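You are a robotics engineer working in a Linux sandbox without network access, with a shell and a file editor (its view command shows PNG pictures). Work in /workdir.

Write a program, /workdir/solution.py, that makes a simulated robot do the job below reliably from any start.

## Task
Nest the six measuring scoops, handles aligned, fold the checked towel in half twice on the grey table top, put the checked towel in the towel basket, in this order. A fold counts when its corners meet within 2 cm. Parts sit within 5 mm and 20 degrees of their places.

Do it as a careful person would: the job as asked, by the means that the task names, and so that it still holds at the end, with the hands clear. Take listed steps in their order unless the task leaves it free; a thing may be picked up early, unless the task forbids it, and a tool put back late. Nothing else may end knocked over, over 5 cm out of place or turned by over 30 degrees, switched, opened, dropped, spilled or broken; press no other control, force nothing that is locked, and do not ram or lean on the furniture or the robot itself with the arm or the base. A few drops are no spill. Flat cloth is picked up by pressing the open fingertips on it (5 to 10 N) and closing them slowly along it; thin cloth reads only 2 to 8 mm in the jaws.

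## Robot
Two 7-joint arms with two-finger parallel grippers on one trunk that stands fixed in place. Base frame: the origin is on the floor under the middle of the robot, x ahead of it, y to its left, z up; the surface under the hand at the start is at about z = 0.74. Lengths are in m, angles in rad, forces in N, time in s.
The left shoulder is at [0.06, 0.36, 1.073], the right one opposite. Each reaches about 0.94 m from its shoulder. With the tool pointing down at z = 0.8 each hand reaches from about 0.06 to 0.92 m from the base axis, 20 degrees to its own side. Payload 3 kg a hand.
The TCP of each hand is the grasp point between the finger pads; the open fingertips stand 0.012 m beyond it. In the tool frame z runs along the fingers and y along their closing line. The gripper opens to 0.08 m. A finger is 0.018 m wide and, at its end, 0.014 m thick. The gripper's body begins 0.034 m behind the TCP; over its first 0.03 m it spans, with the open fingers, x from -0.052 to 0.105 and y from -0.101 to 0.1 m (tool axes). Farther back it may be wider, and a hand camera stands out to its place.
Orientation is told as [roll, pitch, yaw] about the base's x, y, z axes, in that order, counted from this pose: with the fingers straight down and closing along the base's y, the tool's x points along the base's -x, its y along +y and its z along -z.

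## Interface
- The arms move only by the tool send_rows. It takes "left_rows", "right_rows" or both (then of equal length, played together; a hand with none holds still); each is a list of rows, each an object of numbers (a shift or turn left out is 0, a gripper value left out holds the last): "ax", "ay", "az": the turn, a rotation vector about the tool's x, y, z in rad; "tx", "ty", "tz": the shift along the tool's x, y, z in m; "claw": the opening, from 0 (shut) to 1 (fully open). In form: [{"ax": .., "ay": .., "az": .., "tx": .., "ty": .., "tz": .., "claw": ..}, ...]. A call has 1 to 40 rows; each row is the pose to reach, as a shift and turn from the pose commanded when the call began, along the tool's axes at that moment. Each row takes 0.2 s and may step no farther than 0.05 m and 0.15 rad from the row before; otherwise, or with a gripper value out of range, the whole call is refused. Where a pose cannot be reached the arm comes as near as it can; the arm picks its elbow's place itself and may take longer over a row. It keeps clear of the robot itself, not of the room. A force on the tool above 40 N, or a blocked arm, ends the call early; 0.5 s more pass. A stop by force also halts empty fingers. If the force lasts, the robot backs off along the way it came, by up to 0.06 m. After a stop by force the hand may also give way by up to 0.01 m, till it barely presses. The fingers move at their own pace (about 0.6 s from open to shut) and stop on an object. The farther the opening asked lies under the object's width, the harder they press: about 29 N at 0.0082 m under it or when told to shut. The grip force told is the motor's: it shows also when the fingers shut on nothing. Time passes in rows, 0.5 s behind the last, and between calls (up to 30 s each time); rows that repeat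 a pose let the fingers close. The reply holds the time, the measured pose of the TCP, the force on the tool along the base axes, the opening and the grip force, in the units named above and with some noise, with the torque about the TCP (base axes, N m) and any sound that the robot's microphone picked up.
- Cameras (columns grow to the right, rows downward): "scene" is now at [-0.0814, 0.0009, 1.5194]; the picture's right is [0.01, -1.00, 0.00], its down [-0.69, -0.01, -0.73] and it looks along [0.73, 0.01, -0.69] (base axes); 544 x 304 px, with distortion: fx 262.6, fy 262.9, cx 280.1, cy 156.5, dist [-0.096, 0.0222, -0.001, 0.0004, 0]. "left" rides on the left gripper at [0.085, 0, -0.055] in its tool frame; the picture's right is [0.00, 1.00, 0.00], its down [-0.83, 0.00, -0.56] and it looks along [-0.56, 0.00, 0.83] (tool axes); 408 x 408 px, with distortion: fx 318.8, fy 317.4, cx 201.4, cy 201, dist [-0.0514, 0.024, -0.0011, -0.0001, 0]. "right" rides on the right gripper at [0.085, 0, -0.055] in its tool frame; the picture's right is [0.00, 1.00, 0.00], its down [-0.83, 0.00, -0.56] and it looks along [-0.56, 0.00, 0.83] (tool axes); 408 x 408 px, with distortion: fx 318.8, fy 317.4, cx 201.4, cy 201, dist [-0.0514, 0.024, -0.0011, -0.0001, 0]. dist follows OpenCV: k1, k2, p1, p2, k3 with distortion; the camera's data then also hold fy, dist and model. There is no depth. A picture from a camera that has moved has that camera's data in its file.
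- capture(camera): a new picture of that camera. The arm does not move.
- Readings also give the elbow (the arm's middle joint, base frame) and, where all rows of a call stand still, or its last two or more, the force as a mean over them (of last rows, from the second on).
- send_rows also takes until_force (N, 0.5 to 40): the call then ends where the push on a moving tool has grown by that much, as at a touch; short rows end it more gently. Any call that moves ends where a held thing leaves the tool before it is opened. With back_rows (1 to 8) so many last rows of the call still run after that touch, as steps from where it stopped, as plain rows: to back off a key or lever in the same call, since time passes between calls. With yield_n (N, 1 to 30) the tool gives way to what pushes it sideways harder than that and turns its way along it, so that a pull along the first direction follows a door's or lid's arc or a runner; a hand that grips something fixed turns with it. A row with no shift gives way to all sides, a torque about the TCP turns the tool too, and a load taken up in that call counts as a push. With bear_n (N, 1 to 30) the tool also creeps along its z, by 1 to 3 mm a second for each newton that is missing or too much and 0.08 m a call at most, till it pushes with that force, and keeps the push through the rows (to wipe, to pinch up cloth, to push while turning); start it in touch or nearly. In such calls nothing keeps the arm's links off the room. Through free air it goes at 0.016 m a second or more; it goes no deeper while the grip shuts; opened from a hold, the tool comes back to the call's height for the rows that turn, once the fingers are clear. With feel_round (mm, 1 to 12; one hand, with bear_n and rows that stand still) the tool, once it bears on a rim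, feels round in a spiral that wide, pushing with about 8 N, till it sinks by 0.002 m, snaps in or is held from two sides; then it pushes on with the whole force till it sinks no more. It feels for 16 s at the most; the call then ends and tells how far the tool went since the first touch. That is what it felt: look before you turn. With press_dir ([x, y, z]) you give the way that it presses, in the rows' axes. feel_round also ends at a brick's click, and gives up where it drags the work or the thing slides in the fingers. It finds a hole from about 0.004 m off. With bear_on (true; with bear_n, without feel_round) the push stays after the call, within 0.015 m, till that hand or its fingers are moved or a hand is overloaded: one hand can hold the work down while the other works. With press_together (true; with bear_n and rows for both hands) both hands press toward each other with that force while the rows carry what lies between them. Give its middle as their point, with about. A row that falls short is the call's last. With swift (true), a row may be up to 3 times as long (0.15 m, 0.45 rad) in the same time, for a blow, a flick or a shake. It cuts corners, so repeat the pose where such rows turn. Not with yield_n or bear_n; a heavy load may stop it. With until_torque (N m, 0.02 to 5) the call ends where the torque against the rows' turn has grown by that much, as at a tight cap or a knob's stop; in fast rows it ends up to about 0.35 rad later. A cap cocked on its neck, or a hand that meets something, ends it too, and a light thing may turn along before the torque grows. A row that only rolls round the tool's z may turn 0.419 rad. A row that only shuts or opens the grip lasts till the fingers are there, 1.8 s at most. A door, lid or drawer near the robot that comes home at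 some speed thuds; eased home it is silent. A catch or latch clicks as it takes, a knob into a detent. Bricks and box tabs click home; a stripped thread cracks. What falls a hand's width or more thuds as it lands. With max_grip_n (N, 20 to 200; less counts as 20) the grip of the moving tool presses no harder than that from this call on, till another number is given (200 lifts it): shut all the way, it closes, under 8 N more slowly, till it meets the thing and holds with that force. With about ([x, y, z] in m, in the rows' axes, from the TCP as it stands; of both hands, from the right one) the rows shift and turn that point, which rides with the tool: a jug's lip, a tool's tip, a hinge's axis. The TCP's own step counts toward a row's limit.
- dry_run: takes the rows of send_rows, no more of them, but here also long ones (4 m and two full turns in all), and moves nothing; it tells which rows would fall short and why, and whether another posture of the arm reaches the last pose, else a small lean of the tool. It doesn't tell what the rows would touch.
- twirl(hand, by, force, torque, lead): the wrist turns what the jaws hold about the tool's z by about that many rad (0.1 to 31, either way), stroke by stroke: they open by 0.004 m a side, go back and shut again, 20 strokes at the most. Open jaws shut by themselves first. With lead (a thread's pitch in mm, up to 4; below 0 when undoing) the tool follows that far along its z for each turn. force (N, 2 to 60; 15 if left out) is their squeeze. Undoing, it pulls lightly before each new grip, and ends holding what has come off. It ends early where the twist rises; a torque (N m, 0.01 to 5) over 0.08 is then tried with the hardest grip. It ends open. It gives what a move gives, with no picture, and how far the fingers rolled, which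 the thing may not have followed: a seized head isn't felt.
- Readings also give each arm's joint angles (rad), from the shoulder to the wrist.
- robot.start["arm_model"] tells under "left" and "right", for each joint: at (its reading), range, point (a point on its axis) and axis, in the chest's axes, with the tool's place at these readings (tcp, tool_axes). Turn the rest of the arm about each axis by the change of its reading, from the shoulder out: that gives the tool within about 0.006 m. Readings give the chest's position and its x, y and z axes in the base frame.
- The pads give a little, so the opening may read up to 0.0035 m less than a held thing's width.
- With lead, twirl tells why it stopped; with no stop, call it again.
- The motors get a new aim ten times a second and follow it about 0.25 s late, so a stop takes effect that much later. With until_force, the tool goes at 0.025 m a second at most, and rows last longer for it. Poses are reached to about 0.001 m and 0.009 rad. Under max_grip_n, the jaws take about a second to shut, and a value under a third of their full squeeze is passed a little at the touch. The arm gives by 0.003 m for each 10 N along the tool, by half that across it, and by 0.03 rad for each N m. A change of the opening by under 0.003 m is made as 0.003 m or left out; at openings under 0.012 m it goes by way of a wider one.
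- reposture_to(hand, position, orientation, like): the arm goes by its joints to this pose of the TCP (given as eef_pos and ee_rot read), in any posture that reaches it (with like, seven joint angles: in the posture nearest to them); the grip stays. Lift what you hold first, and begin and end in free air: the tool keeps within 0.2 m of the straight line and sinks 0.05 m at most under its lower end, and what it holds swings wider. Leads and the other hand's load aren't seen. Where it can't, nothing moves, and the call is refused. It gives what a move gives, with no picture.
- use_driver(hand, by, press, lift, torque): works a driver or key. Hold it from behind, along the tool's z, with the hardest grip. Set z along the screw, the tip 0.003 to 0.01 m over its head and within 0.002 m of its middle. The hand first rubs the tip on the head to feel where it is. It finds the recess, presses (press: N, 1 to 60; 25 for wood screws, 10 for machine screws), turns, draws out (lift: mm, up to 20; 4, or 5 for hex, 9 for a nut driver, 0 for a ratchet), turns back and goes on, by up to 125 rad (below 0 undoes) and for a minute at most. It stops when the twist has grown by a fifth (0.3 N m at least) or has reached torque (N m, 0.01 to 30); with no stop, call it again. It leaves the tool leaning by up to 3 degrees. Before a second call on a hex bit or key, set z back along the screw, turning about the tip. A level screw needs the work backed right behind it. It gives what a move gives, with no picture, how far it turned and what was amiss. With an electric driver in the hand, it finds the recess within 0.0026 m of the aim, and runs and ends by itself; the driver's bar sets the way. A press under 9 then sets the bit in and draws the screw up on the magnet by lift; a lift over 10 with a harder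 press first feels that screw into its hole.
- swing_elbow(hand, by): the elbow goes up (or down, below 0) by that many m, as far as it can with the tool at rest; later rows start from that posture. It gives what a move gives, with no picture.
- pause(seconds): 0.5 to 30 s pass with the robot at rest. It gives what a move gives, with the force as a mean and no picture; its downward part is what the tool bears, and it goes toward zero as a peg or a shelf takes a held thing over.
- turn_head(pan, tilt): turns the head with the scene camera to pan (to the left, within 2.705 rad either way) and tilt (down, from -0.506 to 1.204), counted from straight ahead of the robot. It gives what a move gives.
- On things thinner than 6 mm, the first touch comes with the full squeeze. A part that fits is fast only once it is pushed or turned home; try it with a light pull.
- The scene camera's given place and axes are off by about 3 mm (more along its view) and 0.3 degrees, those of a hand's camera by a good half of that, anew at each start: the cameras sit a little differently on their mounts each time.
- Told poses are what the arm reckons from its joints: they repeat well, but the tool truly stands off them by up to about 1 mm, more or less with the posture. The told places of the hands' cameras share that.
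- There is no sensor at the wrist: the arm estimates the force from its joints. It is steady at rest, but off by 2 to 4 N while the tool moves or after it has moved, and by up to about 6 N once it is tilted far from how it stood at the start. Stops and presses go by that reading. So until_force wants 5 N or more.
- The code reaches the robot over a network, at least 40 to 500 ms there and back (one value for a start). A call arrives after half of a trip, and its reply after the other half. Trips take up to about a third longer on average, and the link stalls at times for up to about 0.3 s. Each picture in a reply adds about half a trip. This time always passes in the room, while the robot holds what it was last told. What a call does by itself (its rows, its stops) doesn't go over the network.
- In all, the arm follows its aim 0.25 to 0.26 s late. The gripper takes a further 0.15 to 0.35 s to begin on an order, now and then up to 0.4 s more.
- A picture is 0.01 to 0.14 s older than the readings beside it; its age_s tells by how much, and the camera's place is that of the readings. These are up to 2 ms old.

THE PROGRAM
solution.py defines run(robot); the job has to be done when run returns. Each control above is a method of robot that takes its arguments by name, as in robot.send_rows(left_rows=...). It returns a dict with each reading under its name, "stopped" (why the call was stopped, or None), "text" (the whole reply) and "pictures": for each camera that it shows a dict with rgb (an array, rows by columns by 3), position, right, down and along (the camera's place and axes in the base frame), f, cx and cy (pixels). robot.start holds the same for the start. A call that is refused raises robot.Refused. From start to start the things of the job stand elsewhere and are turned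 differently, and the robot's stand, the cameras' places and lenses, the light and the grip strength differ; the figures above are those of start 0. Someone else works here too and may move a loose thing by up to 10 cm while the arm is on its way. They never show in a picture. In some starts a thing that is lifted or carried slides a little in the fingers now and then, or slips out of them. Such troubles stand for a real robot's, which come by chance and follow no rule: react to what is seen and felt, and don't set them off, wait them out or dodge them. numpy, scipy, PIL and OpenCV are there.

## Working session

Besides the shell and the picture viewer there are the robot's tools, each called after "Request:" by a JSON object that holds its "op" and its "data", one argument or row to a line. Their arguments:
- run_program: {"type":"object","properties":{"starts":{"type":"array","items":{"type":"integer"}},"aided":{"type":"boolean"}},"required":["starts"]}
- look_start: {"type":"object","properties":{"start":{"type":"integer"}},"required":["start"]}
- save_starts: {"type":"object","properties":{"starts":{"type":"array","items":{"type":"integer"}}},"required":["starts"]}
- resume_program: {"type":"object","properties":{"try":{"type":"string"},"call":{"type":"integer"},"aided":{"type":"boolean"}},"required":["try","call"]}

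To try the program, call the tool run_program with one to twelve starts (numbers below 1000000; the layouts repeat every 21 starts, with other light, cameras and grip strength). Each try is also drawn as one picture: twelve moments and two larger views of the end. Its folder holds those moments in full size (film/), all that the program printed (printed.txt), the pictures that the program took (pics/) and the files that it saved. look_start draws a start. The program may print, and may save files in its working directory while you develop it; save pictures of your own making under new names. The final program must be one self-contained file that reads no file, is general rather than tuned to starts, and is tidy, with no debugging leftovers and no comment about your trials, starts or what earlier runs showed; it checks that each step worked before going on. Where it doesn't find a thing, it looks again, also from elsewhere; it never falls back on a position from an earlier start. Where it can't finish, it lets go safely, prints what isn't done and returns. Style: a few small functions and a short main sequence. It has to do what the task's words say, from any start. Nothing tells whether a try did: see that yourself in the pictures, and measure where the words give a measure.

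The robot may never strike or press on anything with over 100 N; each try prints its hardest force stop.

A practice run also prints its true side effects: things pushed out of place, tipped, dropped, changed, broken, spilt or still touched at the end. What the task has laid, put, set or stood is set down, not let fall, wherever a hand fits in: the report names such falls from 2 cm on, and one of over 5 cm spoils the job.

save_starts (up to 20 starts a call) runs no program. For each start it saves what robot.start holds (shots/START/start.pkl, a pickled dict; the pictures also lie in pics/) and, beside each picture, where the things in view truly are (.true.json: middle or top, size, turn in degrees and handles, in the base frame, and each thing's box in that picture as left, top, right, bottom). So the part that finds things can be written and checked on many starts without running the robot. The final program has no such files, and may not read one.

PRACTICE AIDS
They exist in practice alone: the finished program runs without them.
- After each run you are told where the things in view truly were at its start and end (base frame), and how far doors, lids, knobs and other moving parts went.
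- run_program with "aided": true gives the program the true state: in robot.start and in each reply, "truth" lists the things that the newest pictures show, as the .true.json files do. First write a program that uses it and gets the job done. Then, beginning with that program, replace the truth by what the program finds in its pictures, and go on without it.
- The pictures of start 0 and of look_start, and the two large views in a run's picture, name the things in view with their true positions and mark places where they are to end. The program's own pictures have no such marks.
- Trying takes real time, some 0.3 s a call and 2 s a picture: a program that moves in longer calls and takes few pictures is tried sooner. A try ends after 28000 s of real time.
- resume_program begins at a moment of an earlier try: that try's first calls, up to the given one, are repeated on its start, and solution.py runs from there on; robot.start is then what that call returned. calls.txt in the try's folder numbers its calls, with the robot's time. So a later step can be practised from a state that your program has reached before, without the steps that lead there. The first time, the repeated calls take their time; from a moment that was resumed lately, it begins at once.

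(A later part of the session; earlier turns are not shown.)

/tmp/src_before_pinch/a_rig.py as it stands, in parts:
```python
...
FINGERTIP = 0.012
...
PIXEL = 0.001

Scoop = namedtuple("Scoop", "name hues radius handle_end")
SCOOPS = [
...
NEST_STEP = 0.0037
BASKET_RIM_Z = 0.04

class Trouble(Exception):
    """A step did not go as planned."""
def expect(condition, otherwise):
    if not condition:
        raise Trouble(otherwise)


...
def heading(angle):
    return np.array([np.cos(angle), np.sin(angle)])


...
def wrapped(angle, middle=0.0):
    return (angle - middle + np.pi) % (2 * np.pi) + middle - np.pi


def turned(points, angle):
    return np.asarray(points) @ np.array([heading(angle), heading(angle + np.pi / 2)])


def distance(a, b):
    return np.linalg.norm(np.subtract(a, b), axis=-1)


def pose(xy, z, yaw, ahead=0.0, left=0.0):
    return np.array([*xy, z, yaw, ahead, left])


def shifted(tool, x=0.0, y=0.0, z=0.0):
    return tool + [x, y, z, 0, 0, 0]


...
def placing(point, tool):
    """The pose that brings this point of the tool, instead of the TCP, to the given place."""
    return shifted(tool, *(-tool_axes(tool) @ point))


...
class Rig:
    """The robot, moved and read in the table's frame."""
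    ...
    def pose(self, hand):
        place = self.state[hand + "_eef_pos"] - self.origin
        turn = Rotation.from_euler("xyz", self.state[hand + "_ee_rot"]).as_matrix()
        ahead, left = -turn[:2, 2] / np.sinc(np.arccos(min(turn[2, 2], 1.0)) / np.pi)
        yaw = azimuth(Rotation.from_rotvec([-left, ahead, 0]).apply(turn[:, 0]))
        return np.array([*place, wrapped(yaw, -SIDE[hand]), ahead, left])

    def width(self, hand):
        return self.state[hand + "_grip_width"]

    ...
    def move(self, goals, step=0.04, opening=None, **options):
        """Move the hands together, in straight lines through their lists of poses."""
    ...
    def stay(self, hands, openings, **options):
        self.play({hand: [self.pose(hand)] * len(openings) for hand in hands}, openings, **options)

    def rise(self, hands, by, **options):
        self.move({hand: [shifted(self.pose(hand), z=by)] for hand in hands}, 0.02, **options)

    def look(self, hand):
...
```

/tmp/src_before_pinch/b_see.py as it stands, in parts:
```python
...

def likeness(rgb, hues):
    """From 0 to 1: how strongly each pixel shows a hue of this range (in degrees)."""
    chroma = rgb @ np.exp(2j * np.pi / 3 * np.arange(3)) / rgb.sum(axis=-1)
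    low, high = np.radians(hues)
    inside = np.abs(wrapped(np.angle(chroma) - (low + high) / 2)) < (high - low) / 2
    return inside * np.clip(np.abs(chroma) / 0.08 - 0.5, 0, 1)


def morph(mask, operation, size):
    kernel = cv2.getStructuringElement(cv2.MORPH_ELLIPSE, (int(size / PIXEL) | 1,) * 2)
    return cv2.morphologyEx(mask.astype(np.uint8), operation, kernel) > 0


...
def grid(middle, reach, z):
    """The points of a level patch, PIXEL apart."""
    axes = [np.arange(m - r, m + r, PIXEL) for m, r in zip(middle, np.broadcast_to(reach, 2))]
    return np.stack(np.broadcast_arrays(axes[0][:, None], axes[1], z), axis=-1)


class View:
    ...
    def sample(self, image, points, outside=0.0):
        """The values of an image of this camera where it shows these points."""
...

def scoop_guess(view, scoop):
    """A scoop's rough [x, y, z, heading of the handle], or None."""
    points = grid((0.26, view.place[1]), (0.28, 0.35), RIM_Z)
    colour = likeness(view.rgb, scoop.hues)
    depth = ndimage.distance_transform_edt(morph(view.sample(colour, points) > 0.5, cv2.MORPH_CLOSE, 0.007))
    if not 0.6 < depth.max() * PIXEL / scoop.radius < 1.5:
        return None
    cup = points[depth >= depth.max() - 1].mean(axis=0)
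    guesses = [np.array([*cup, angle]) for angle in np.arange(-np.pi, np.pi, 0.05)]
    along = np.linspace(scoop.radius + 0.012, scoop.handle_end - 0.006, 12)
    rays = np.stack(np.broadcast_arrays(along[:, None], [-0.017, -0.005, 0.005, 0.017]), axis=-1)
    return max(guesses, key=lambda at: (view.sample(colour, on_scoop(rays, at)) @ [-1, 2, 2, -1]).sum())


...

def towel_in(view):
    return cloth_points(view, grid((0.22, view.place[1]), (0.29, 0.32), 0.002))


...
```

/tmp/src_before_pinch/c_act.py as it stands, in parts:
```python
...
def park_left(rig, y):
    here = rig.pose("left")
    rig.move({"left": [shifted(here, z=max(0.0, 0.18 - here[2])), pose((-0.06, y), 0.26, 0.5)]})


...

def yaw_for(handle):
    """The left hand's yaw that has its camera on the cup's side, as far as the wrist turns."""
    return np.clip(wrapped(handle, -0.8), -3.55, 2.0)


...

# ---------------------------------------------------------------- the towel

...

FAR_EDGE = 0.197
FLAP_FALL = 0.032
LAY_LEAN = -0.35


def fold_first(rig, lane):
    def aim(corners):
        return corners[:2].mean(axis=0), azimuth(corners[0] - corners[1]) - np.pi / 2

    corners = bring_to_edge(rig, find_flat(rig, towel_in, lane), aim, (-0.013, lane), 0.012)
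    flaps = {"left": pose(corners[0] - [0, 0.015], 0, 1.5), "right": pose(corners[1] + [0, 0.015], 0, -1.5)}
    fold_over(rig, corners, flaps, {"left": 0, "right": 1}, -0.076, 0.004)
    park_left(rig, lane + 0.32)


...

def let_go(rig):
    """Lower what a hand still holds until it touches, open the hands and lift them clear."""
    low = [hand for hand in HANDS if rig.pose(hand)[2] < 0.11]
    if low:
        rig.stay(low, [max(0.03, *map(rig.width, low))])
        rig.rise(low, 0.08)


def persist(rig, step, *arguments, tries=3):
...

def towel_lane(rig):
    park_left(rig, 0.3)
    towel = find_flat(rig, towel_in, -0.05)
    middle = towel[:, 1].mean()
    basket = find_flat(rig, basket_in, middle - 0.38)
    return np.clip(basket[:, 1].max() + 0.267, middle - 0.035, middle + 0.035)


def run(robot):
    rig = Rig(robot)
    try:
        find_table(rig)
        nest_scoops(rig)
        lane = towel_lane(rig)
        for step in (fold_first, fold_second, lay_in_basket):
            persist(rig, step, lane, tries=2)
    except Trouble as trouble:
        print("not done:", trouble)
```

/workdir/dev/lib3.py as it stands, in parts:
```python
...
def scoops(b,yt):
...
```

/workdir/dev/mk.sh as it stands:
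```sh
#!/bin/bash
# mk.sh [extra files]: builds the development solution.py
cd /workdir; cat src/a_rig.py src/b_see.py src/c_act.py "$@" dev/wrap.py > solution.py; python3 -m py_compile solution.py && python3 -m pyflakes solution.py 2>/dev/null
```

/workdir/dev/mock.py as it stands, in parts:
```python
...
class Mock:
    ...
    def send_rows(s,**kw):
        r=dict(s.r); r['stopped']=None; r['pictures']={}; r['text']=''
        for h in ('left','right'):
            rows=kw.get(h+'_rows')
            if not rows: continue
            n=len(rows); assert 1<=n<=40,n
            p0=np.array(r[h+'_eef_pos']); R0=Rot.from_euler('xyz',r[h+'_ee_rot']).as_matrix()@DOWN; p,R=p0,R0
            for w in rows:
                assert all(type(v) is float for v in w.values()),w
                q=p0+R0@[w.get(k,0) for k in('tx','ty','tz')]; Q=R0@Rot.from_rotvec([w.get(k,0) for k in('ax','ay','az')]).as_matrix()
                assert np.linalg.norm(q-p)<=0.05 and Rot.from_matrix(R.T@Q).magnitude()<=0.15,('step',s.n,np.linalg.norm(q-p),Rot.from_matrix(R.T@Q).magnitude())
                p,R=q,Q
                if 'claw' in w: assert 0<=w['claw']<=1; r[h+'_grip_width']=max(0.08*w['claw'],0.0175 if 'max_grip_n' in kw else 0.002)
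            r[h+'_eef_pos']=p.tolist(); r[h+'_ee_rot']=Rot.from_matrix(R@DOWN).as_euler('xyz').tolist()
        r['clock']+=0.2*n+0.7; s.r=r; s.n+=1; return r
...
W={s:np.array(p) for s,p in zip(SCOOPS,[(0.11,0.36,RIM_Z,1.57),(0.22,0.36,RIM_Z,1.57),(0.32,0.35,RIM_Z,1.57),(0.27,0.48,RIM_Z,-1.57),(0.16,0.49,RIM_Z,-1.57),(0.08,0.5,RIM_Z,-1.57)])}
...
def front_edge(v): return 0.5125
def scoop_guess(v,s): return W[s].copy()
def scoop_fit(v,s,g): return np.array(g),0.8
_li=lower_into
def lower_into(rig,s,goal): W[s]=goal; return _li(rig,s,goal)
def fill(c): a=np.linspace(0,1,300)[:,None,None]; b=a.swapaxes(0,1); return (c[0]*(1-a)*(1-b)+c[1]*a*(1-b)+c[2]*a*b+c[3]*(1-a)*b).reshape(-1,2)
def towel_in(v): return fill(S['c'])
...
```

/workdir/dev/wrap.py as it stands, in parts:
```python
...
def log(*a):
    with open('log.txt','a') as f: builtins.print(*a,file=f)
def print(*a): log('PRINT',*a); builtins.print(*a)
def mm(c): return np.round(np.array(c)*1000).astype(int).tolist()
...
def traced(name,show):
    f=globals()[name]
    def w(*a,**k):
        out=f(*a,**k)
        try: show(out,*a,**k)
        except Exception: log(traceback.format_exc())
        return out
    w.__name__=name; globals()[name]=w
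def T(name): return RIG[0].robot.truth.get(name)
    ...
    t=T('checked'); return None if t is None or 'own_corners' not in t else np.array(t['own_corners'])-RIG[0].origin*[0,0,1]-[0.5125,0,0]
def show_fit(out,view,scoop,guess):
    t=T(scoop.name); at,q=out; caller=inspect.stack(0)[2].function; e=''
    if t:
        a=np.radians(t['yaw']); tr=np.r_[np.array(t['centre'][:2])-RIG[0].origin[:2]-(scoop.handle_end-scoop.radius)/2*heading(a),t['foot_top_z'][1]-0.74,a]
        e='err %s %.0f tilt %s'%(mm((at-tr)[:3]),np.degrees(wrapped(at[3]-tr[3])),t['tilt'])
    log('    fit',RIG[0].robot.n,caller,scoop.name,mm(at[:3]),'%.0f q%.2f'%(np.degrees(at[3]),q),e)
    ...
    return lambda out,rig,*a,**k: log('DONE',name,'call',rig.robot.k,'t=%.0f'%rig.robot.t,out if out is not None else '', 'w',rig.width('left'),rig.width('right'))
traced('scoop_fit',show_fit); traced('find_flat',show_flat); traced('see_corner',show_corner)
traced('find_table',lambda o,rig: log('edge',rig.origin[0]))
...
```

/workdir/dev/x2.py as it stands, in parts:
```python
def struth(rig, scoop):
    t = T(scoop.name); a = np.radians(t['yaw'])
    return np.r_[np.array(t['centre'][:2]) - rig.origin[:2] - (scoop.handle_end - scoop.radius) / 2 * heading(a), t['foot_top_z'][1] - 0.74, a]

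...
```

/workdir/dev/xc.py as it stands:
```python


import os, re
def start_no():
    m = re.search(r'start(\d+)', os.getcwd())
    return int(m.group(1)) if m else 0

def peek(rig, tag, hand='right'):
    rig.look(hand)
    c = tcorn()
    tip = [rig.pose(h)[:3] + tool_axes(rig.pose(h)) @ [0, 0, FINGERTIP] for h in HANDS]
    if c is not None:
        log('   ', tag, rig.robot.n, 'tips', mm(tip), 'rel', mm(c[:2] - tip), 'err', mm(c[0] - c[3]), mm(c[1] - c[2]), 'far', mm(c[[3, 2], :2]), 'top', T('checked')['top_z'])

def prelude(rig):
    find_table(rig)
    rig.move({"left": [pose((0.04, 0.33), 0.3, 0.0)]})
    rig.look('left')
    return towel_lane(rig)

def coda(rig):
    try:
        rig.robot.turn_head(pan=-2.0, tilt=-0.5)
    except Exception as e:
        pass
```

```bash
cd /workdir && python3 - <<'EOF'
import re
a=open('src/a_rig.py').read()
old=a[a.index('Scoop = namedtuple'):a.index('BASKET_RIM_Z = 0.04')]
a=a.replace(old,'''Scoop = namedtuple("Scoop", "name hues chroma radius handle_end")
SCOOPS = [
    Scoop("teal", (150, 195), 0.08, 0.044, 0.089),
    Scoop("orange", (9, 33), 0.12, 0.039, 0.087),
    Scoop("yellow", (36, 65), 0.12, 0.0335, 0.0845),
    Scoop("purple", (250, 310), 0.045, 0.0285, 0.0825),
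    Scoop("red", (-20, 9), 0.10, 0.023, 0.080),
    Scoop("blue", (200, 240), 0.055, 0.018, 0.078),
]
HANDLE_WIDTH = 0.0175
CUP_HEIGHT = 0.05
TAPER = 0.05
RIM_Z = 0.0535
NEST_STEP = 0.0037
PINCH_OPENING = 0.02
FAR_EDGE = 0.197
FLAP_FALL = 0.032
LAY_LEAN = -0.35
''')
open('src/a_rig.py','w').write(a)

b=open('src/b_see.py').read()
old=b[b.index('def likeness'):b.index('def morph')]
b=b.replace(old,'''def likeness(rgb, scoops):
    """From 0 to 1: how strongly each pixel shows the colour of one of these scoops."""
    chroma = rgb @ np.exp(2j * np.pi / 3 * np.arange(3)) / rgb.sum(axis=-1)
    total = np.zeros(chroma.shape)
    for scoop in scoops:
        low, high = np.radians(scoop.hues)
        inside = wrapped(np.angle(chroma), low + np.pi) < high
        total += inside * np.clip(np.abs(chroma) / scoop.chroma - 0.5, 0, 1)
    return total


''')
old=b[b.index('def scoop_guess'):b.index('def towel_in')]
b=b.replace(old,'''def scoop_guess(view, pile):
    """The rough [x, y, z, heading of the handle] of a scoop with those nested in it, or None."""
    scoop, colour = pile[0], likeness(view.rgb, pile)
    points = grid((0.24, 0.33), (0.26, 0.36), RIM_Z)
    depth = ndimage.distance_transform_edt(morph(view.sample(colour, points) > 0.7, cv2.MORPH_CLOSE, 0.007))
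    if not 0.6 < depth.max() * PIXEL / scoop.radius < 1.5:
        return None
    cup = points[depth >= depth.max() - 1].mean(axis=0)
    guesses = [np.array([*cup, angle]) for angle in np.arange(-np.pi, np.pi, 0.05)]
    along = np.linspace(scoop.radius + 0.012, scoop.handle_end - 0.006, 12)
    rays = np.stack(np.broadcast_arrays(along[:, None], [-0.017, -0.005, 0.005, 0.017], 0), axis=-1)
    return max(guesses, key=lambda at: (view.sample(colour, on_scoop(rays, at)) @ [-1, 2, 2, -1]).sum())


def on_scoop(points, at):
    return np.concatenate([turned(points[..., :2], at[3]), points[..., 2:]], axis=-1) + at[:3]


def silhouette(view, scoop, at, wall):
    """Points of a scoop's outline in this view, in its own axes, and the way outward from each."""
    radial = heading(np.linspace(0.6, 2 * np.pi - 0.6, 90)).T
    along = np.linspace(scoop.radius + 0.004, scoop.handle_end - 0.002, 20)
    top = np.vstack([scoop.radius * radial,
                     *([(x, side * HANDLE_WIDTH / 2) for x in along] for side in (1, -1)),
                     [(scoop.handle_end, y) for y in np.linspace(-0.006, 0.006, 8)]])
    outward = np.vstack([radial, [(0, 1)] * 20, [(0, -1)] * 20, [(1, 0)] * 8])
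    eye = turned(view.place[:2] - at[:2], -at[3])
    facing = np.sum((eye - top) * outward, axis=1) > TAPER * (view.place[2] - at[2])
    drop = (facing * np.repeat([wall, 0.003], [90, 48]))[:, None]
    return np.hstack([top - TAPER * drop * outward, -drop]), np.hstack([outward, 0 * drop])


def scoop_fit(view, pile, guess, held=(), wall=CUP_HEIGHT):
    """Fit a scoop's outline. Gives [x, y, z, heading] and how well its visible part matches."""
    outline, outward = silhouette(view, pile[0], guess, wall)
    colour = likeness(view.rgb, pile)
    colour[ndimage.binary_dilation(likeness(view.rgb, held) > 0.5, iterations=3)] = np.nan

    def contrast(at, band):
        offsets = np.multiply.outer(np.linspace(-band, band, 8), outward)
        profile = view.sample(colour, on_scoop(outline + offsets, at), np.nan)
        return profile[:4].mean(axis=0) - profile[4:].mean(axis=0)

    def misfit(at, band):
        return 1.5 * (at[3] - guess[3]) ** 2 - np.nansum(contrast(at, band)) / len(outline)

    at = guess
    for band in (0.008, 0.003, 0.0012):
        simplex = at + np.vstack([np.zeros(4), np.diag([1, 1, 2, 15]) * band / 2])
        at = optimize.minimize(misfit, at, (band,), "Nelder-Mead",
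                               options={"initial_simplex": simplex, "xatol": 1e-4, "fatol": 1e-3}).x
    final = contrast(at, 0.002)
    return at, np.nansum(final) / max(np.isfinite(final).sum(), 0.35 * len(final))


''')
open('src/b_see.py','w').write(b)

c=open('src/c_act.py').read()
old=c[c.index('def yaw_for'):c.index('# ---------------------------------------------------------------- the towel')]
c=c.replace(old,'''def find_pile(rig, pile, seen, hover, held=()):
    """Measure a scoop, with those nested in it, from the pose that hover gives for its place."""
    scoop = pile[0]
    for lookout in (None, (0.3, 0.15), (0.3, 0.45), (0.15, 0.0)):
        if lookout:
            rig.move({"left": [pose((0.07, lookout[0]), 0.32, 0.0, left=lookout[1])]})
            view = rig.look("left")
            seen.update({other: scoop_guess(view, [other]) for other in SCOOPS if seen[other] is None})
            seen[scoop] = scoop_guess(view, pile)
        for _ in range(3):
            at = seen[scoop]
            if at is None:
                break
            rig.move({"left": [hover(at)]}, 0.03)
            view = rig.look("left")
            found, match = max((scoop_fit(view, pile, guess, held) for guess in (at, scoop_guess(view, pile))
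                                if guess is not None), key=lambda fit: fit[1])
            if found[2] < RIM_Z + 0.02:
                found[2] = RIM_Z
            seen[scoop] = found if match > 0.45 else None
            if match > 0.45 and distance(found[:2], at[:2]) < 0.015:
                return found, view
    raise Trouble(f"the {scoop.name} scoop is nowhere to be seen upright")


def find_nest(rig, count, seen):
    return find_pile(rig, SCOOPS[:count], seen, lambda at: pose(at[:2], 0.15, rig.pose("left")[3]))


def in_nest(level, nest, aligned):
    return np.array([*nest[:2], RIM_Z + level * NEST_STEP, aligned])


def pinch(scoop, at, grip, above=0.0):
    """The pose that has a scoop's wall between the fingers. grip: its turn from the handle, and a side."""
    yaw = wrapped(at[3] + grip[0])
    outward = grip[1] * heading(yaw + np.pi / 2)
    wall = at[:2] + (scoop.radius - 0.0025) * outward
    return placing([0, 0, FINGERTIP], pose(wall, at[2] - 0.015 + above, yaw, *(-TAPER * outward)))


def room_at(point, seen):
    """How far a point lies from the nearest cup or handle."""
    gaps = []
    for scoop, at in seen.items():
        if at is not None:
            x, y = turned(point - at[:2], -at[3])
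            gaps += [np.hypot(x, y) - scoop.radius,
                     np.hypot(x - np.clip(x, 0, scoop.handle_end), y) - HANDLE_WIDTH / 2]
    return min(gaps)


def best_grip(scoop, at, aligned, seen):
    """The grip that leaves the outer finger room, and the wrist least turned before and after."""
    def cost(grip):
        before, after = wrapped(np.array([at[3], aligned]) + grip[0])
        finger = at[:2] + (scoop.radius + 0.0145) * grip[1] * heading(before + np.pi / 2)
        return ((before - 0.2) ** 4 + (after + 0.2) ** 4 + 100 * (max(abs(before), abs(after)) > 1.95)
                + 20 * finger[0] - 3000 * room_at(finger, seen))

    return min(((turn, side) for turn in np.arange(16) * np.pi / 8 for side in (1, -1)), key=cost)


def holds_wall(rig):
    return 0.002 < rig.width("left") < 0.008


def lower(rig, tool, height):
    """Go over a pose at that height and feel down to it. Tells whether nothing was in the way."""
    here = rig.pose("left")
    rig.move({"left": [shifted(place, z=height - place[2]) for place in (here, tool)]}, 0.02)
    rig.move({"left": [tool]}, 0.005, until_force=6)
    return rig.pose("left")[2] < tool[2] + 0.008


def insert(rig, level, grip, aligned, seen):
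    """Turn the held scoop, carry it over the nest, line it up by sight and lower it."""
    scoop = SCOOPS[level]

    def over(place):
        return pinch(scoop, in_nest(level, place, aligned), grip, 0.06)

    turn = over(seen[scoop])
    rig.move({"left": [shifted(rig.pose("left"), z=turn[2] - rig.pose("left")[2]), turn]}, 0.02)
    nest, view = find_pile(rig, SCOOPS[:level], seen, over, [scoop])
    goal = in_nest(level, nest, aligned)
    expected = goal + (shifted(rig.pose("left"), z=0.06) - over(nest))[:4]
    held, match = scoop_fit(view, [scoop], expected)
    expect(match > 0.4 and holds_wall(rig), "it has slipped")
    aim = goal + (expected - held) * [1, 1, 0, 1]
    expect(lower(rig, pinch(scoop, aim, grip, 0.013), turn[2]), "it does not go in")
    seen[scoop] = goal


def add_scoop(rig, level, aligned, seen):
    """Pinch a scoop by its wall and put it into the nest; if it will not go in, put it back."""
    scoop = SCOOPS[level]
    at, _ = find_pile(rig, [scoop], seen, lambda at: pinch(scoop, at, best_grip(scoop, at, aligned, seen), 0.085))
    grip = best_grip(scoop, at, aligned, seen)
    try:
        rig.move({"left": [pinch(scoop, at, grip, above) for above in (0.085, 0.028)]})
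        expect(lower(rig, pinch(scoop, at, grip), rig.pose("left")[2]), "the fingers met something")
        rig.stay(["left"], [0.0], max_grip_n=30)
        expect(holds_wall(rig), "it is not in the jaws")
        insert(rig, level, grip, aligned, seen)
    except Trouble:
        if holds_wall(rig):
            lower(rig, pinch(scoop, at, grip), 0.135)
        raise
    finally:
        rig.stay(["left"], [0.014], max_grip_n=200)
        rig.rise(["left"], 0.04)
        rig.stay(["left"], [PINCH_OPENING])


def is_nested(rig, level, aligned, seen):
    nest, view = find_nest(rig, level + 1, seen)
    goal = in_nest(level, nest, aligned)
    at, match = scoop_fit(view, [SCOOPS[level]], goal, wall=NEST_STEP)
    return match > 0.6 and np.all(np.abs(at - goal) < [0.009, 0.009, 0.015, 0.3])


def nest_scoops(rig):
    seen = dict.fromkeys(SCOOPS)
    rig.stay(["left"], [PINCH_OPENING])
    aligned = find_nest(rig, 1, seen)[0][3]
    for level in range(1, len(SCOOPS)):
        persist(rig, f"nest the {SCOOPS[level].name} scoop", add_scoop, is_nested, level, aligned, seen)


''')
c=c.replace('''FAR_EDGE = 0.197
FLAP_FALL = 0.032
LAY_LEAN = -0.35


''','')
old=c[c.index('def let_go'):c.index('def towel_lane')]
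c=c.replace(old,'''def persist(rig, task, attempt, has_worked, *arguments):
    """Attempt a task until it is seen to have worked."""
    for _ in range(4):
        try:
            attempt(rig, *arguments)
        except Trouble as trouble:
            print(f"Trying to {task}: {trouble}.")
        if has_worked(rig, *arguments):
            return
    raise Trouble(f"could not {task}")


''')
c=c.replace('''            persist(rig, step, lane, tries=2)''','''            step(rig, lane)''')
c=c.replace('pose((-0.06, y), 0.26, 0.5)','pose((0.1, y), 0.24, 0.5)').replace('+ 0.32)','+ 0.38)').replace('-0.076, 0.004)','-0.076, 0.007)')
open('src/c_act.py','w').write(c)

w=open('dev/wrap.py').read()
w=w.replace('''def show_fit(out,view,scoop,guess):
    t=T(scoop.name); at,q=out; caller=inspect.stack(0)[2].function; e=\'\'''','''def show_fit(out,view,pile,guess,*a,**k):
    scoop=pile[0]; t=T(scoop.name); at,q=out; caller=[f.function for f in inspect.stack(0)[2:] if f.function[0]!='<' and f.function!='find_pile'][0]; e=\'\'''')
w=w.replace("traced('scoop_fit',show_fit);","""def struth(rig,s):
    t=T(s.name); a=np.radians(t['yaw']); return np.r_[np.array(t['centre'][:2])-rig.origin[:2]-(s.handle_end-s.radius)/2*heading(a),t['foot_top_z'][1]-0.74,a]
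def show_nested(out,rig,level,*a):
    if T('teal'): log('  NESTED',out,level,[(*mm((struth(rig,s)-struth(rig,SCOOPS[0]))[:3]),int(T(s.name)['yaw']-T('teal')['yaw'])) for s in SCOOPS[1:level+1] if T(s.name)])
    else: log('  NESTED',out,level)
traced('is_nested',show_nested)
traced('scoop_fit',show_fit);""")
open('dev/wrap.py','w').write(w)

m=open('dev/mock.py').read()
m=m.replace('''def scoop_guess(v,s): return W[s].copy()
def scoop_fit(v,s,g): return np.array(g),0.8
_li=lower_into
def lower_into(rig,s,goal): W[s]=goal; return _li(rig,s,goal)
''','''def scoop_guess(v,p): return W[p[0]].copy()
def scoop_fit(v,p,g,*a,**k): return np.array(g),0.8
''').replace("0.0175 if 'max_grip_n' in kw else 0.002","0.0035 if 'max_grip_n' in kw else 0.002")
open('dev/mock.py','w').write(m)
EOF
cat > dev/x3.py <<'EOF'

def run(robot):
    rig = Rig(robot); rig.origin[0] = 0.5125
    try:
        nest_scoops(rig)
    except Trouble as e:
        print('not done', e)
    park_left(rig, 0.3)
    coda(rig)
EOF
dev/mk.sh; python3 dev/mock.py; grep -v fit /tmp/mock/log.txt | head -40; cut -c1-110 /tmp/mock/arm.txt | sed -n 1,60p
```

```text
ok 144 calls 342.2 s
edge 0.5125
  NESTED True 1
  NESTED True 2
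  NESTED True 3
  NESTED True 4
  NESTED True 5
DONE nest_scoops call 88 t=128  w 0.02 0.08
  flat 20 t=135 towel_in [[12, 261], [54, -161], [369, -139], [327, 283]] [316, 424, 316, 424] 
  flat 21 t=138 basket_in [[70, -215], [70, -465], [350, -465], [350, -215]] [280, 250, 280, 250] 
DONE towel_lane call 95 t=138 0.052000000000000046 w 0.02 0.08
  flat 22 t=141 towel_in [[12, 261], [54, -161], [369, -139], [327, 283]] [316, 424, 316, 424] 
  flat 23 t=166 towel_in [[-13, 264], [-13, -161], [303, -169], [303, 255]] [316, 424, 316, 424] 
  corner 23 left [-13, 264] expected [-13, 264] 
  corner 23 right [-13, -161] expected [-13, -161] 
  widths [0.002, 0.002]
DONE grip_flap call 109 t=183  w 0.002 0.002
  widths [0.002, 0.002]
  widths [0.002, 0.002]
  corner 23 left [197, 255] expected [197, 255] 
  corner 23 right [197, -169] expected [197, -169] 
  widths [0.002, 0.002]
DONE fold_first call 117 t=199  w 0.06000000000000001 0.06000000000000001
  flat 24 t=208 towel_in [[42, -161], [200, -161], [200, 264], [42, 264]] [424, 158, 424, 158] 
  flat 25 t=222 towel_in [[26, 82], [26, -76], [450, -76], [450, 82]] [424, 158, 424, 158] 
  flat 26 t=233 towel_in [[-14, 82], [-14, -76], [410, -76], [410, 82]] [424, 158, 424, 158] 
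  corner 26 right [-14, -76] expected [-14, -76] 
  widths [0.002, 0.002]
DONE grip_flap call 136 t=246  w 0.002 0.002
  widths [0.002, 0.002]
  widths [0.002, 0.002]
  corner 26 right [197, -76] expected [197, -76] 
  widths [0.002, 0.002]
DONE fold_second call 144 t=267  w 0.06000000000000001 0.06000000000000001
  flat 27 t=271 towel_in [[-12, -76], [200, -76], [200, 82], [-12, 82]] [158, 212, 158, 212] 
  flat 28 t=287 towel_in [[178, 119], [8, -8], [102, -135], [272, -8]] [158, 212, 158, 212] 
  flat 29 t=297 towel_in [[138, 119], [-32, -8], [62, -135], [232, -8]] [158, 212, 158, 212] 
  flat 30 t=300 basket_in [[70, -215], [70, -465], [350, -465], [350, -215]] [280, 250, 280, 250] 
  widths [0.002]
DONE grip_flap call 165 t=312  w 0.06000000000000001 0.002
  widths [0.002]
1 1.1 find_table [0.5, 0.3, 1.04] [0.0, 0.0, 0.0] 0.08 [0.0, 0.0, 0.0] [0.03, 0.36, 1.4] [0.596, -0.113, 1.015
2 7.0 find_table>survey [0.5, 0.3, 1.04] [0.0, 0.0, 0.0] 0.08 [0.0, 0.0, 0.0] [0.03, 0.36, 1.4] [0.58, -0.1, 1
4 7.9 nest_scoops [0.5, 0.3, 1.04] [0.0, 0.0, 0.0] 0.02 [0.0, 0.0, 0.0] [0.03, 0.36, 1.4] [0.58, -0.1, 1.147] 
5 9.2 nest_scoops>find_nest>find_pile [0.582, 0.3, 1.06] [0.15, 0.0, 0.0] 0.02 [0.0, 0.0, 0.0] [0.03, 0.36, 1.
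7 11.3 nest_scoops>find_nest>find_pile [0.622, 0.36, 0.89] [0.0, 0.0, 0.0] 0.02 [0.0, 0.0, 0.0] [0.03, 0.36, 1
9 12.8 nest_scoops>add_scoop>find_pile [0.718, 0.326, 0.875] [0.05, 0.0, -0.39] 0.02 [0.0, 0.0, 0.0] [0.03, 0.
11 14.1 nest_scoops>add_scoop [0.718, 0.326, 0.818] [0.05, 0.0, -0.39] 0.02 [0.0, 0.0, 0.0] [0.03, 0.36, 1.4] 
12 15.2 nest_scoops>add_scoop>lower [0.718, 0.326, 0.818] [0.05, 0.0, -0.39] 0.02 [0.0, 0.0, 0.0] [0.03, 0.36,
13 17.1 nest_scoops>add_scoop>lower [0.718, 0.326, 0.79] [0.05, 0.0, -0.39] 0.02 [0.0, 0.0, 0.0] [0.03, 0.36, 
14 18.0 nest_scoops>add_scoop [0.718, 0.326, 0.79] [0.05, 0.0, -0.39] 0.0035 [0.0, 0.0, 0.0] [0.03, 0.36, 1.4]
15 19.7 nest_scoops>add_scoop>insert [0.718, 0.326, 0.854] [0.05, 0.0, -0.39] 0.0035 [0.0, 0.0, 0.0] [0.03, 0.
16 21.2 nest_scoops>add_scoop>insert>find_pile [0.608, 0.326, 0.854] [0.05, 0.0, -0.39] 0.0035 [0.0, 0.0, 0.0]
18 22.3 nest_scoops>add_scoop>insert>lower [0.608, 0.326, 0.854] [0.05, 0.0, -0.39] 0.0035 [0.0, 0.0, 0.0] [0.
19 25.0 nest_scoops>add_scoop>insert>lower [0.608, 0.326, 0.807] [0.05, 0.0, -0.39] 0.0035 [0.0, 0.0, 0.0] [0.
20 25.9 nest_scoops>add_scoop [0.608, 0.326, 0.807] [0.05, 0.0, -0.39] 0.014 [0.0, 0.0, 0.0] [0.03, 0.36, 1.4]
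21 27.2 nest_scoops>add_scoop [0.608, 0.326, 0.847] [0.05, 0.0, -0.39] 0.014 [0.0, 0.0, 0.0] [0.03, 0.36, 1.4]
22 28.1 nest_scoops>add_scoop [0.608, 0.326, 0.847] [0.05, 0.0, -0.39] 0.02 [0.0, 0.0, 0.0] [0.03, 0.36, 1.4] 
23 29.2 nest_scoops>is_nested>find_nest>find_pile [0.622, 0.36, 0.89] [0.0, 0.0, -0.39] 0.02 [0.0, 0.0, 0.0] [
25 31.3 nest_scoops>add_scoop>find_pile [0.82, 0.321, 0.875] [0.05, 0.0, -0.39] 0.02 [0.0, 0.0, 0.0] [0.03, 0.
27 32.6 nest_scoops>add_scoop [0.82, 0.321, 0.818] [0.05, 0.0, -0.39] 0.02 [0.0, 0.0, 0.0] [0.03, 0.36, 1.4] [
28 33.7 nest_scoops>add_scoop>lower [0.82, 0.321, 0.818] [0.05, 0.0, -0.39] 0.02 [0.0, 0.0, 0.0] [0.03, 0.36, 
29 35.6 nest_scoops>add_scoop>lower [0.82, 0.321, 0.79] [0.05, 0.0, -0.39] 0.02 [0.0, 0.0, 0.0] [0.03, 0.36, 1
30 36.5 nest_scoops>add_scoop [0.82, 0.321, 0.79] [0.05, 0.0, -0.39] 0.0035 [0.0, 0.0, 0.0] [0.03, 0.36, 1.4] 
31 38.2 nest_scoops>add_scoop>insert [0.82, 0.321, 0.858] [0.05, 0.0, -0.39] 0.0035 [0.0, 0.0, 0.0] [0.03, 0.3
32 40.5 nest_scoops>add_scoop>insert>find_pile [0.61, 0.331, 0.858] [0.05, 0.0, -0.39] 0.0035 [0.0, 0.0, 0.0] 
34 41.6 nest_scoops>add_scoop>insert>lower [0.61, 0.331, 0.858] [0.05, 0.0, -0.39] 0.0035 [0.0, 0.0, 0.0] [0.0
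35 44.3 nest_scoops>add_scoop>insert>lower [0.61, 0.331, 0.811] [0.05, 0.0, -0.39] 0.0035 [0.0, 0.0, 0.0] [0.0
36 45.2 nest_scoops>add_scoop [0.61, 0.331, 0.811] [0.05, 0.0, -0.39] 0.014 [0.0, 0.0, 0.0] [0.03, 0.36, 1.4] 
37 46.5 nest_scoops>add_scoop [0.61, 0.331, 0.851] [0.05, 0.0, -0.39] 0.014 [0.0, 0.0, 0.0] [0.03, 0.36, 1.4] 
38 47.4 nest_scoops>add_scoop [0.61, 0.331, 0.851] [0.05, 0.0, -0.39] 0.02 [0.0, 0.0, 0.0] [0.03, 0.36, 1.4] [
39 48.5 nest_scoops>is_nested>find_nest>find_pile [0.622, 0.36, 0.89] [0.0, 0.0, -0.39] 0.02 [0.0, 0.0, 0.0] [
41 52.4 nest_scoops>add_scoop>find_pile [0.756, 0.48, 0.875] [-0.05, 0.0, 1.57] 0.02 [0.0, 0.0, 0.0] [0.03, 0.
43 53.7 nest_scoops>add_scoop [0.756, 0.48, 0.818] [-0.05, 0.0, 1.57] 0.02 [0.0, 0.0, 0.0] [0.03, 0.36, 1.4] [
44 54.8 nest_scoops>add_scoop>lower [0.756, 0.48, 0.818] [-0.05, 0.0, 1.57] 0.02 [0.0, 0.0, 0.0] [0.03, 0.36, 
45 56.7 nest_scoops>add_scoop>lower [0.756, 0.48, 0.79] [-0.05, 0.0, 1.57] 0.02 [0.0, 0.0, 0.0] [0.03, 0.36, 1
46 57.6 nest_scoops>add_scoop [0.756, 0.48, 0.79] [-0.05, 0.0, 1.57] 0.0035 [0.0, 0.0, 0.0] [0.03, 0.36, 1.4] 
47 64.1 nest_scoops>add_scoop>insert [0.809, 0.48, 0.862] [-0.05, 0.0, -1.57] 0.0035 [0.0, 0.0, 0.0] [0.03, 0.
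48 66.2 nest_scoops>add_scoop>insert>find_pile [0.649, 0.36, 0.862] [-0.05, 0.0, -1.57] 0.0035 [0.0, 0.0, 0.0]
50 67.3 nest_scoops>add_scoop>insert>lower [0.649, 0.36, 0.862] [-0.05, 0.0, -1.57] 0.0035 [0.0, 0.0, 0.0] [0.
51 70.0 nest_scoops>add_scoop>insert>lower [0.649, 0.36, 0.815] [-0.05, 0.0, -1.57] 0.0035 [0.0, 0.0, 0.0] [0.
52 70.9 nest_scoops>add_scoop [0.649, 0.36, 0.815] [-0.05, 0.0, -1.57] 0.014 [0.0, 0.0, 0.0] [0.03, 0.36, 1.4]
53 72.2 nest_scoops>add_scoop [0.649, 0.36, 0.855] [-0.05, 0.0, -1.57] 0.014 [0.0, 0.0, 0.0] [0.03, 0.36, 1.4]
54 73.1 nest_scoops>add_scoop [0.649, 0.36, 0.855] [-0.05, 0.0, -1.57] 0.02 [0.0, 0.0, 0.0] [0.03, 0.36, 1.4] 
55 74.2 nest_scoops>is_nested>find_nest>find_pile [0.622, 0.36, 0.89] [0.0, 0.0, -1.57] 0.02 [0.0, 0.0, 0.0] [
57 79.9 nest_scoops>add_scoop>find_pile [0.651, 0.49, 0.875] [-0.05, 0.0, 1.57] 0.02 [0.0, 0.0, 0.0] [0.03, 0.
59 81.2 nest_scoops>add_scoop [0.651, 0.49, 0.818] [-0.05, 0.0, 1.57] 0.02 [0.0, 0.0, 0.0] [0.03, 0.36, 1.4] [
60 82.3 nest_scoops>add_scoop>lower [0.651, 0.49, 0.818] [-0.05, 0.0, 1.57] 0.02 [0.0, 0.0, 0.0] [0.03, 0.36, 
61 84.2 nest_scoops>add_scoop>lower [0.651, 0.49, 0.79] [-0.05, 0.0, 1.57] 0.02 [0.0, 0.0, 0.0] [0.03, 0.36, 1
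62 85.1 nest_scoops>add_scoop [0.651, 0.49, 0.79] [-0.05, 0.0, 1.57] 0.0035 [0.0, 0.0, 0.0] [0.03, 0.36, 1.4] 
63 91.6 nest_scoops>add_scoop>insert [0.694, 0.49, 0.865] [-0.05, 0.0, -1.57] 0.0035 [0.0, 0.0, 0.0] [0.03, 0.
64 93.3 nest_scoops>add_scoop>insert>find_pile [0.644, 0.36, 0.865] [-0.05, 0.0, -1.57] 0.0035 [0.0, 0.0, 0.0]
66 94.4 nest_scoops>add_scoop>insert>lower [0.644, 0.36, 0.865] [-0.05, 0.0, -1.57] 0.0035 [0.0, 0.0, 0.0] [0.
67 97.1 nest_scoops>add_scoop>insert>lower [0.644, 0.36, 0.818] [-0.05, 0.0, -1.57] 0.0035 [0.0, 0.0, 0.0] [0.
68 98.0 nest_scoops>add_scoop [0.644, 0.36, 0.818] [-0.05, 0.0, -1.57] 0.014 [0.0, 0.0, 0.0] [0.03, 0.36, 1.4]
69 99.3 nest_scoops>add_scoop [0.644, 0.36, 0.858] [-0.05, 0.0, -1.57] 0.014 [0.0, 0.0, 0.0] [0.03, 0.36, 1.4]
70 100.2 nest_scoops>add_scoop [0.644, 0.36, 0.858] [-0.05, 0.0, -1.57] 0.02 [0.0, 0.0, 0.0] [0.03, 0.36, 1.4]
71 101.3 nest_scoops>is_nested>find_nest>find_pile [0.622, 0.36, 0.89] [0.0, 0.0, -1.57] 0.02 [0.0, 0.0, 0.0] 
73 107.0 nest_scoops>add_scoop>find_pile [0.576, 0.5, 0.875] [-0.05, 0.0, 1.57] 0.02 [0.0, 0.0, 0.0] [0.03, 0.
75 108.3 nest_scoops>add_scoop [0.576, 0.5, 0.818] [-0.05, 0.0, 1.57] 0.02 [0.0, 0.0, 0.0] [0.03, 0.36, 1.4] [
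76 109.4 nest_scoops>add_scoop>lower [0.576, 0.5, 0.818] [-0.05, 0.0, 1.57] 0.02 [0.0, 0.0, 0.0] [0.03, 0.36, 
```

```bash
cd /workdir && sed -i 's/+ 20 \* finger\[0\]/+ finger[0]/' src/c_act.py && dev/mk.sh dev/xc.py dev/x3.py
```

```text
(no output)
```

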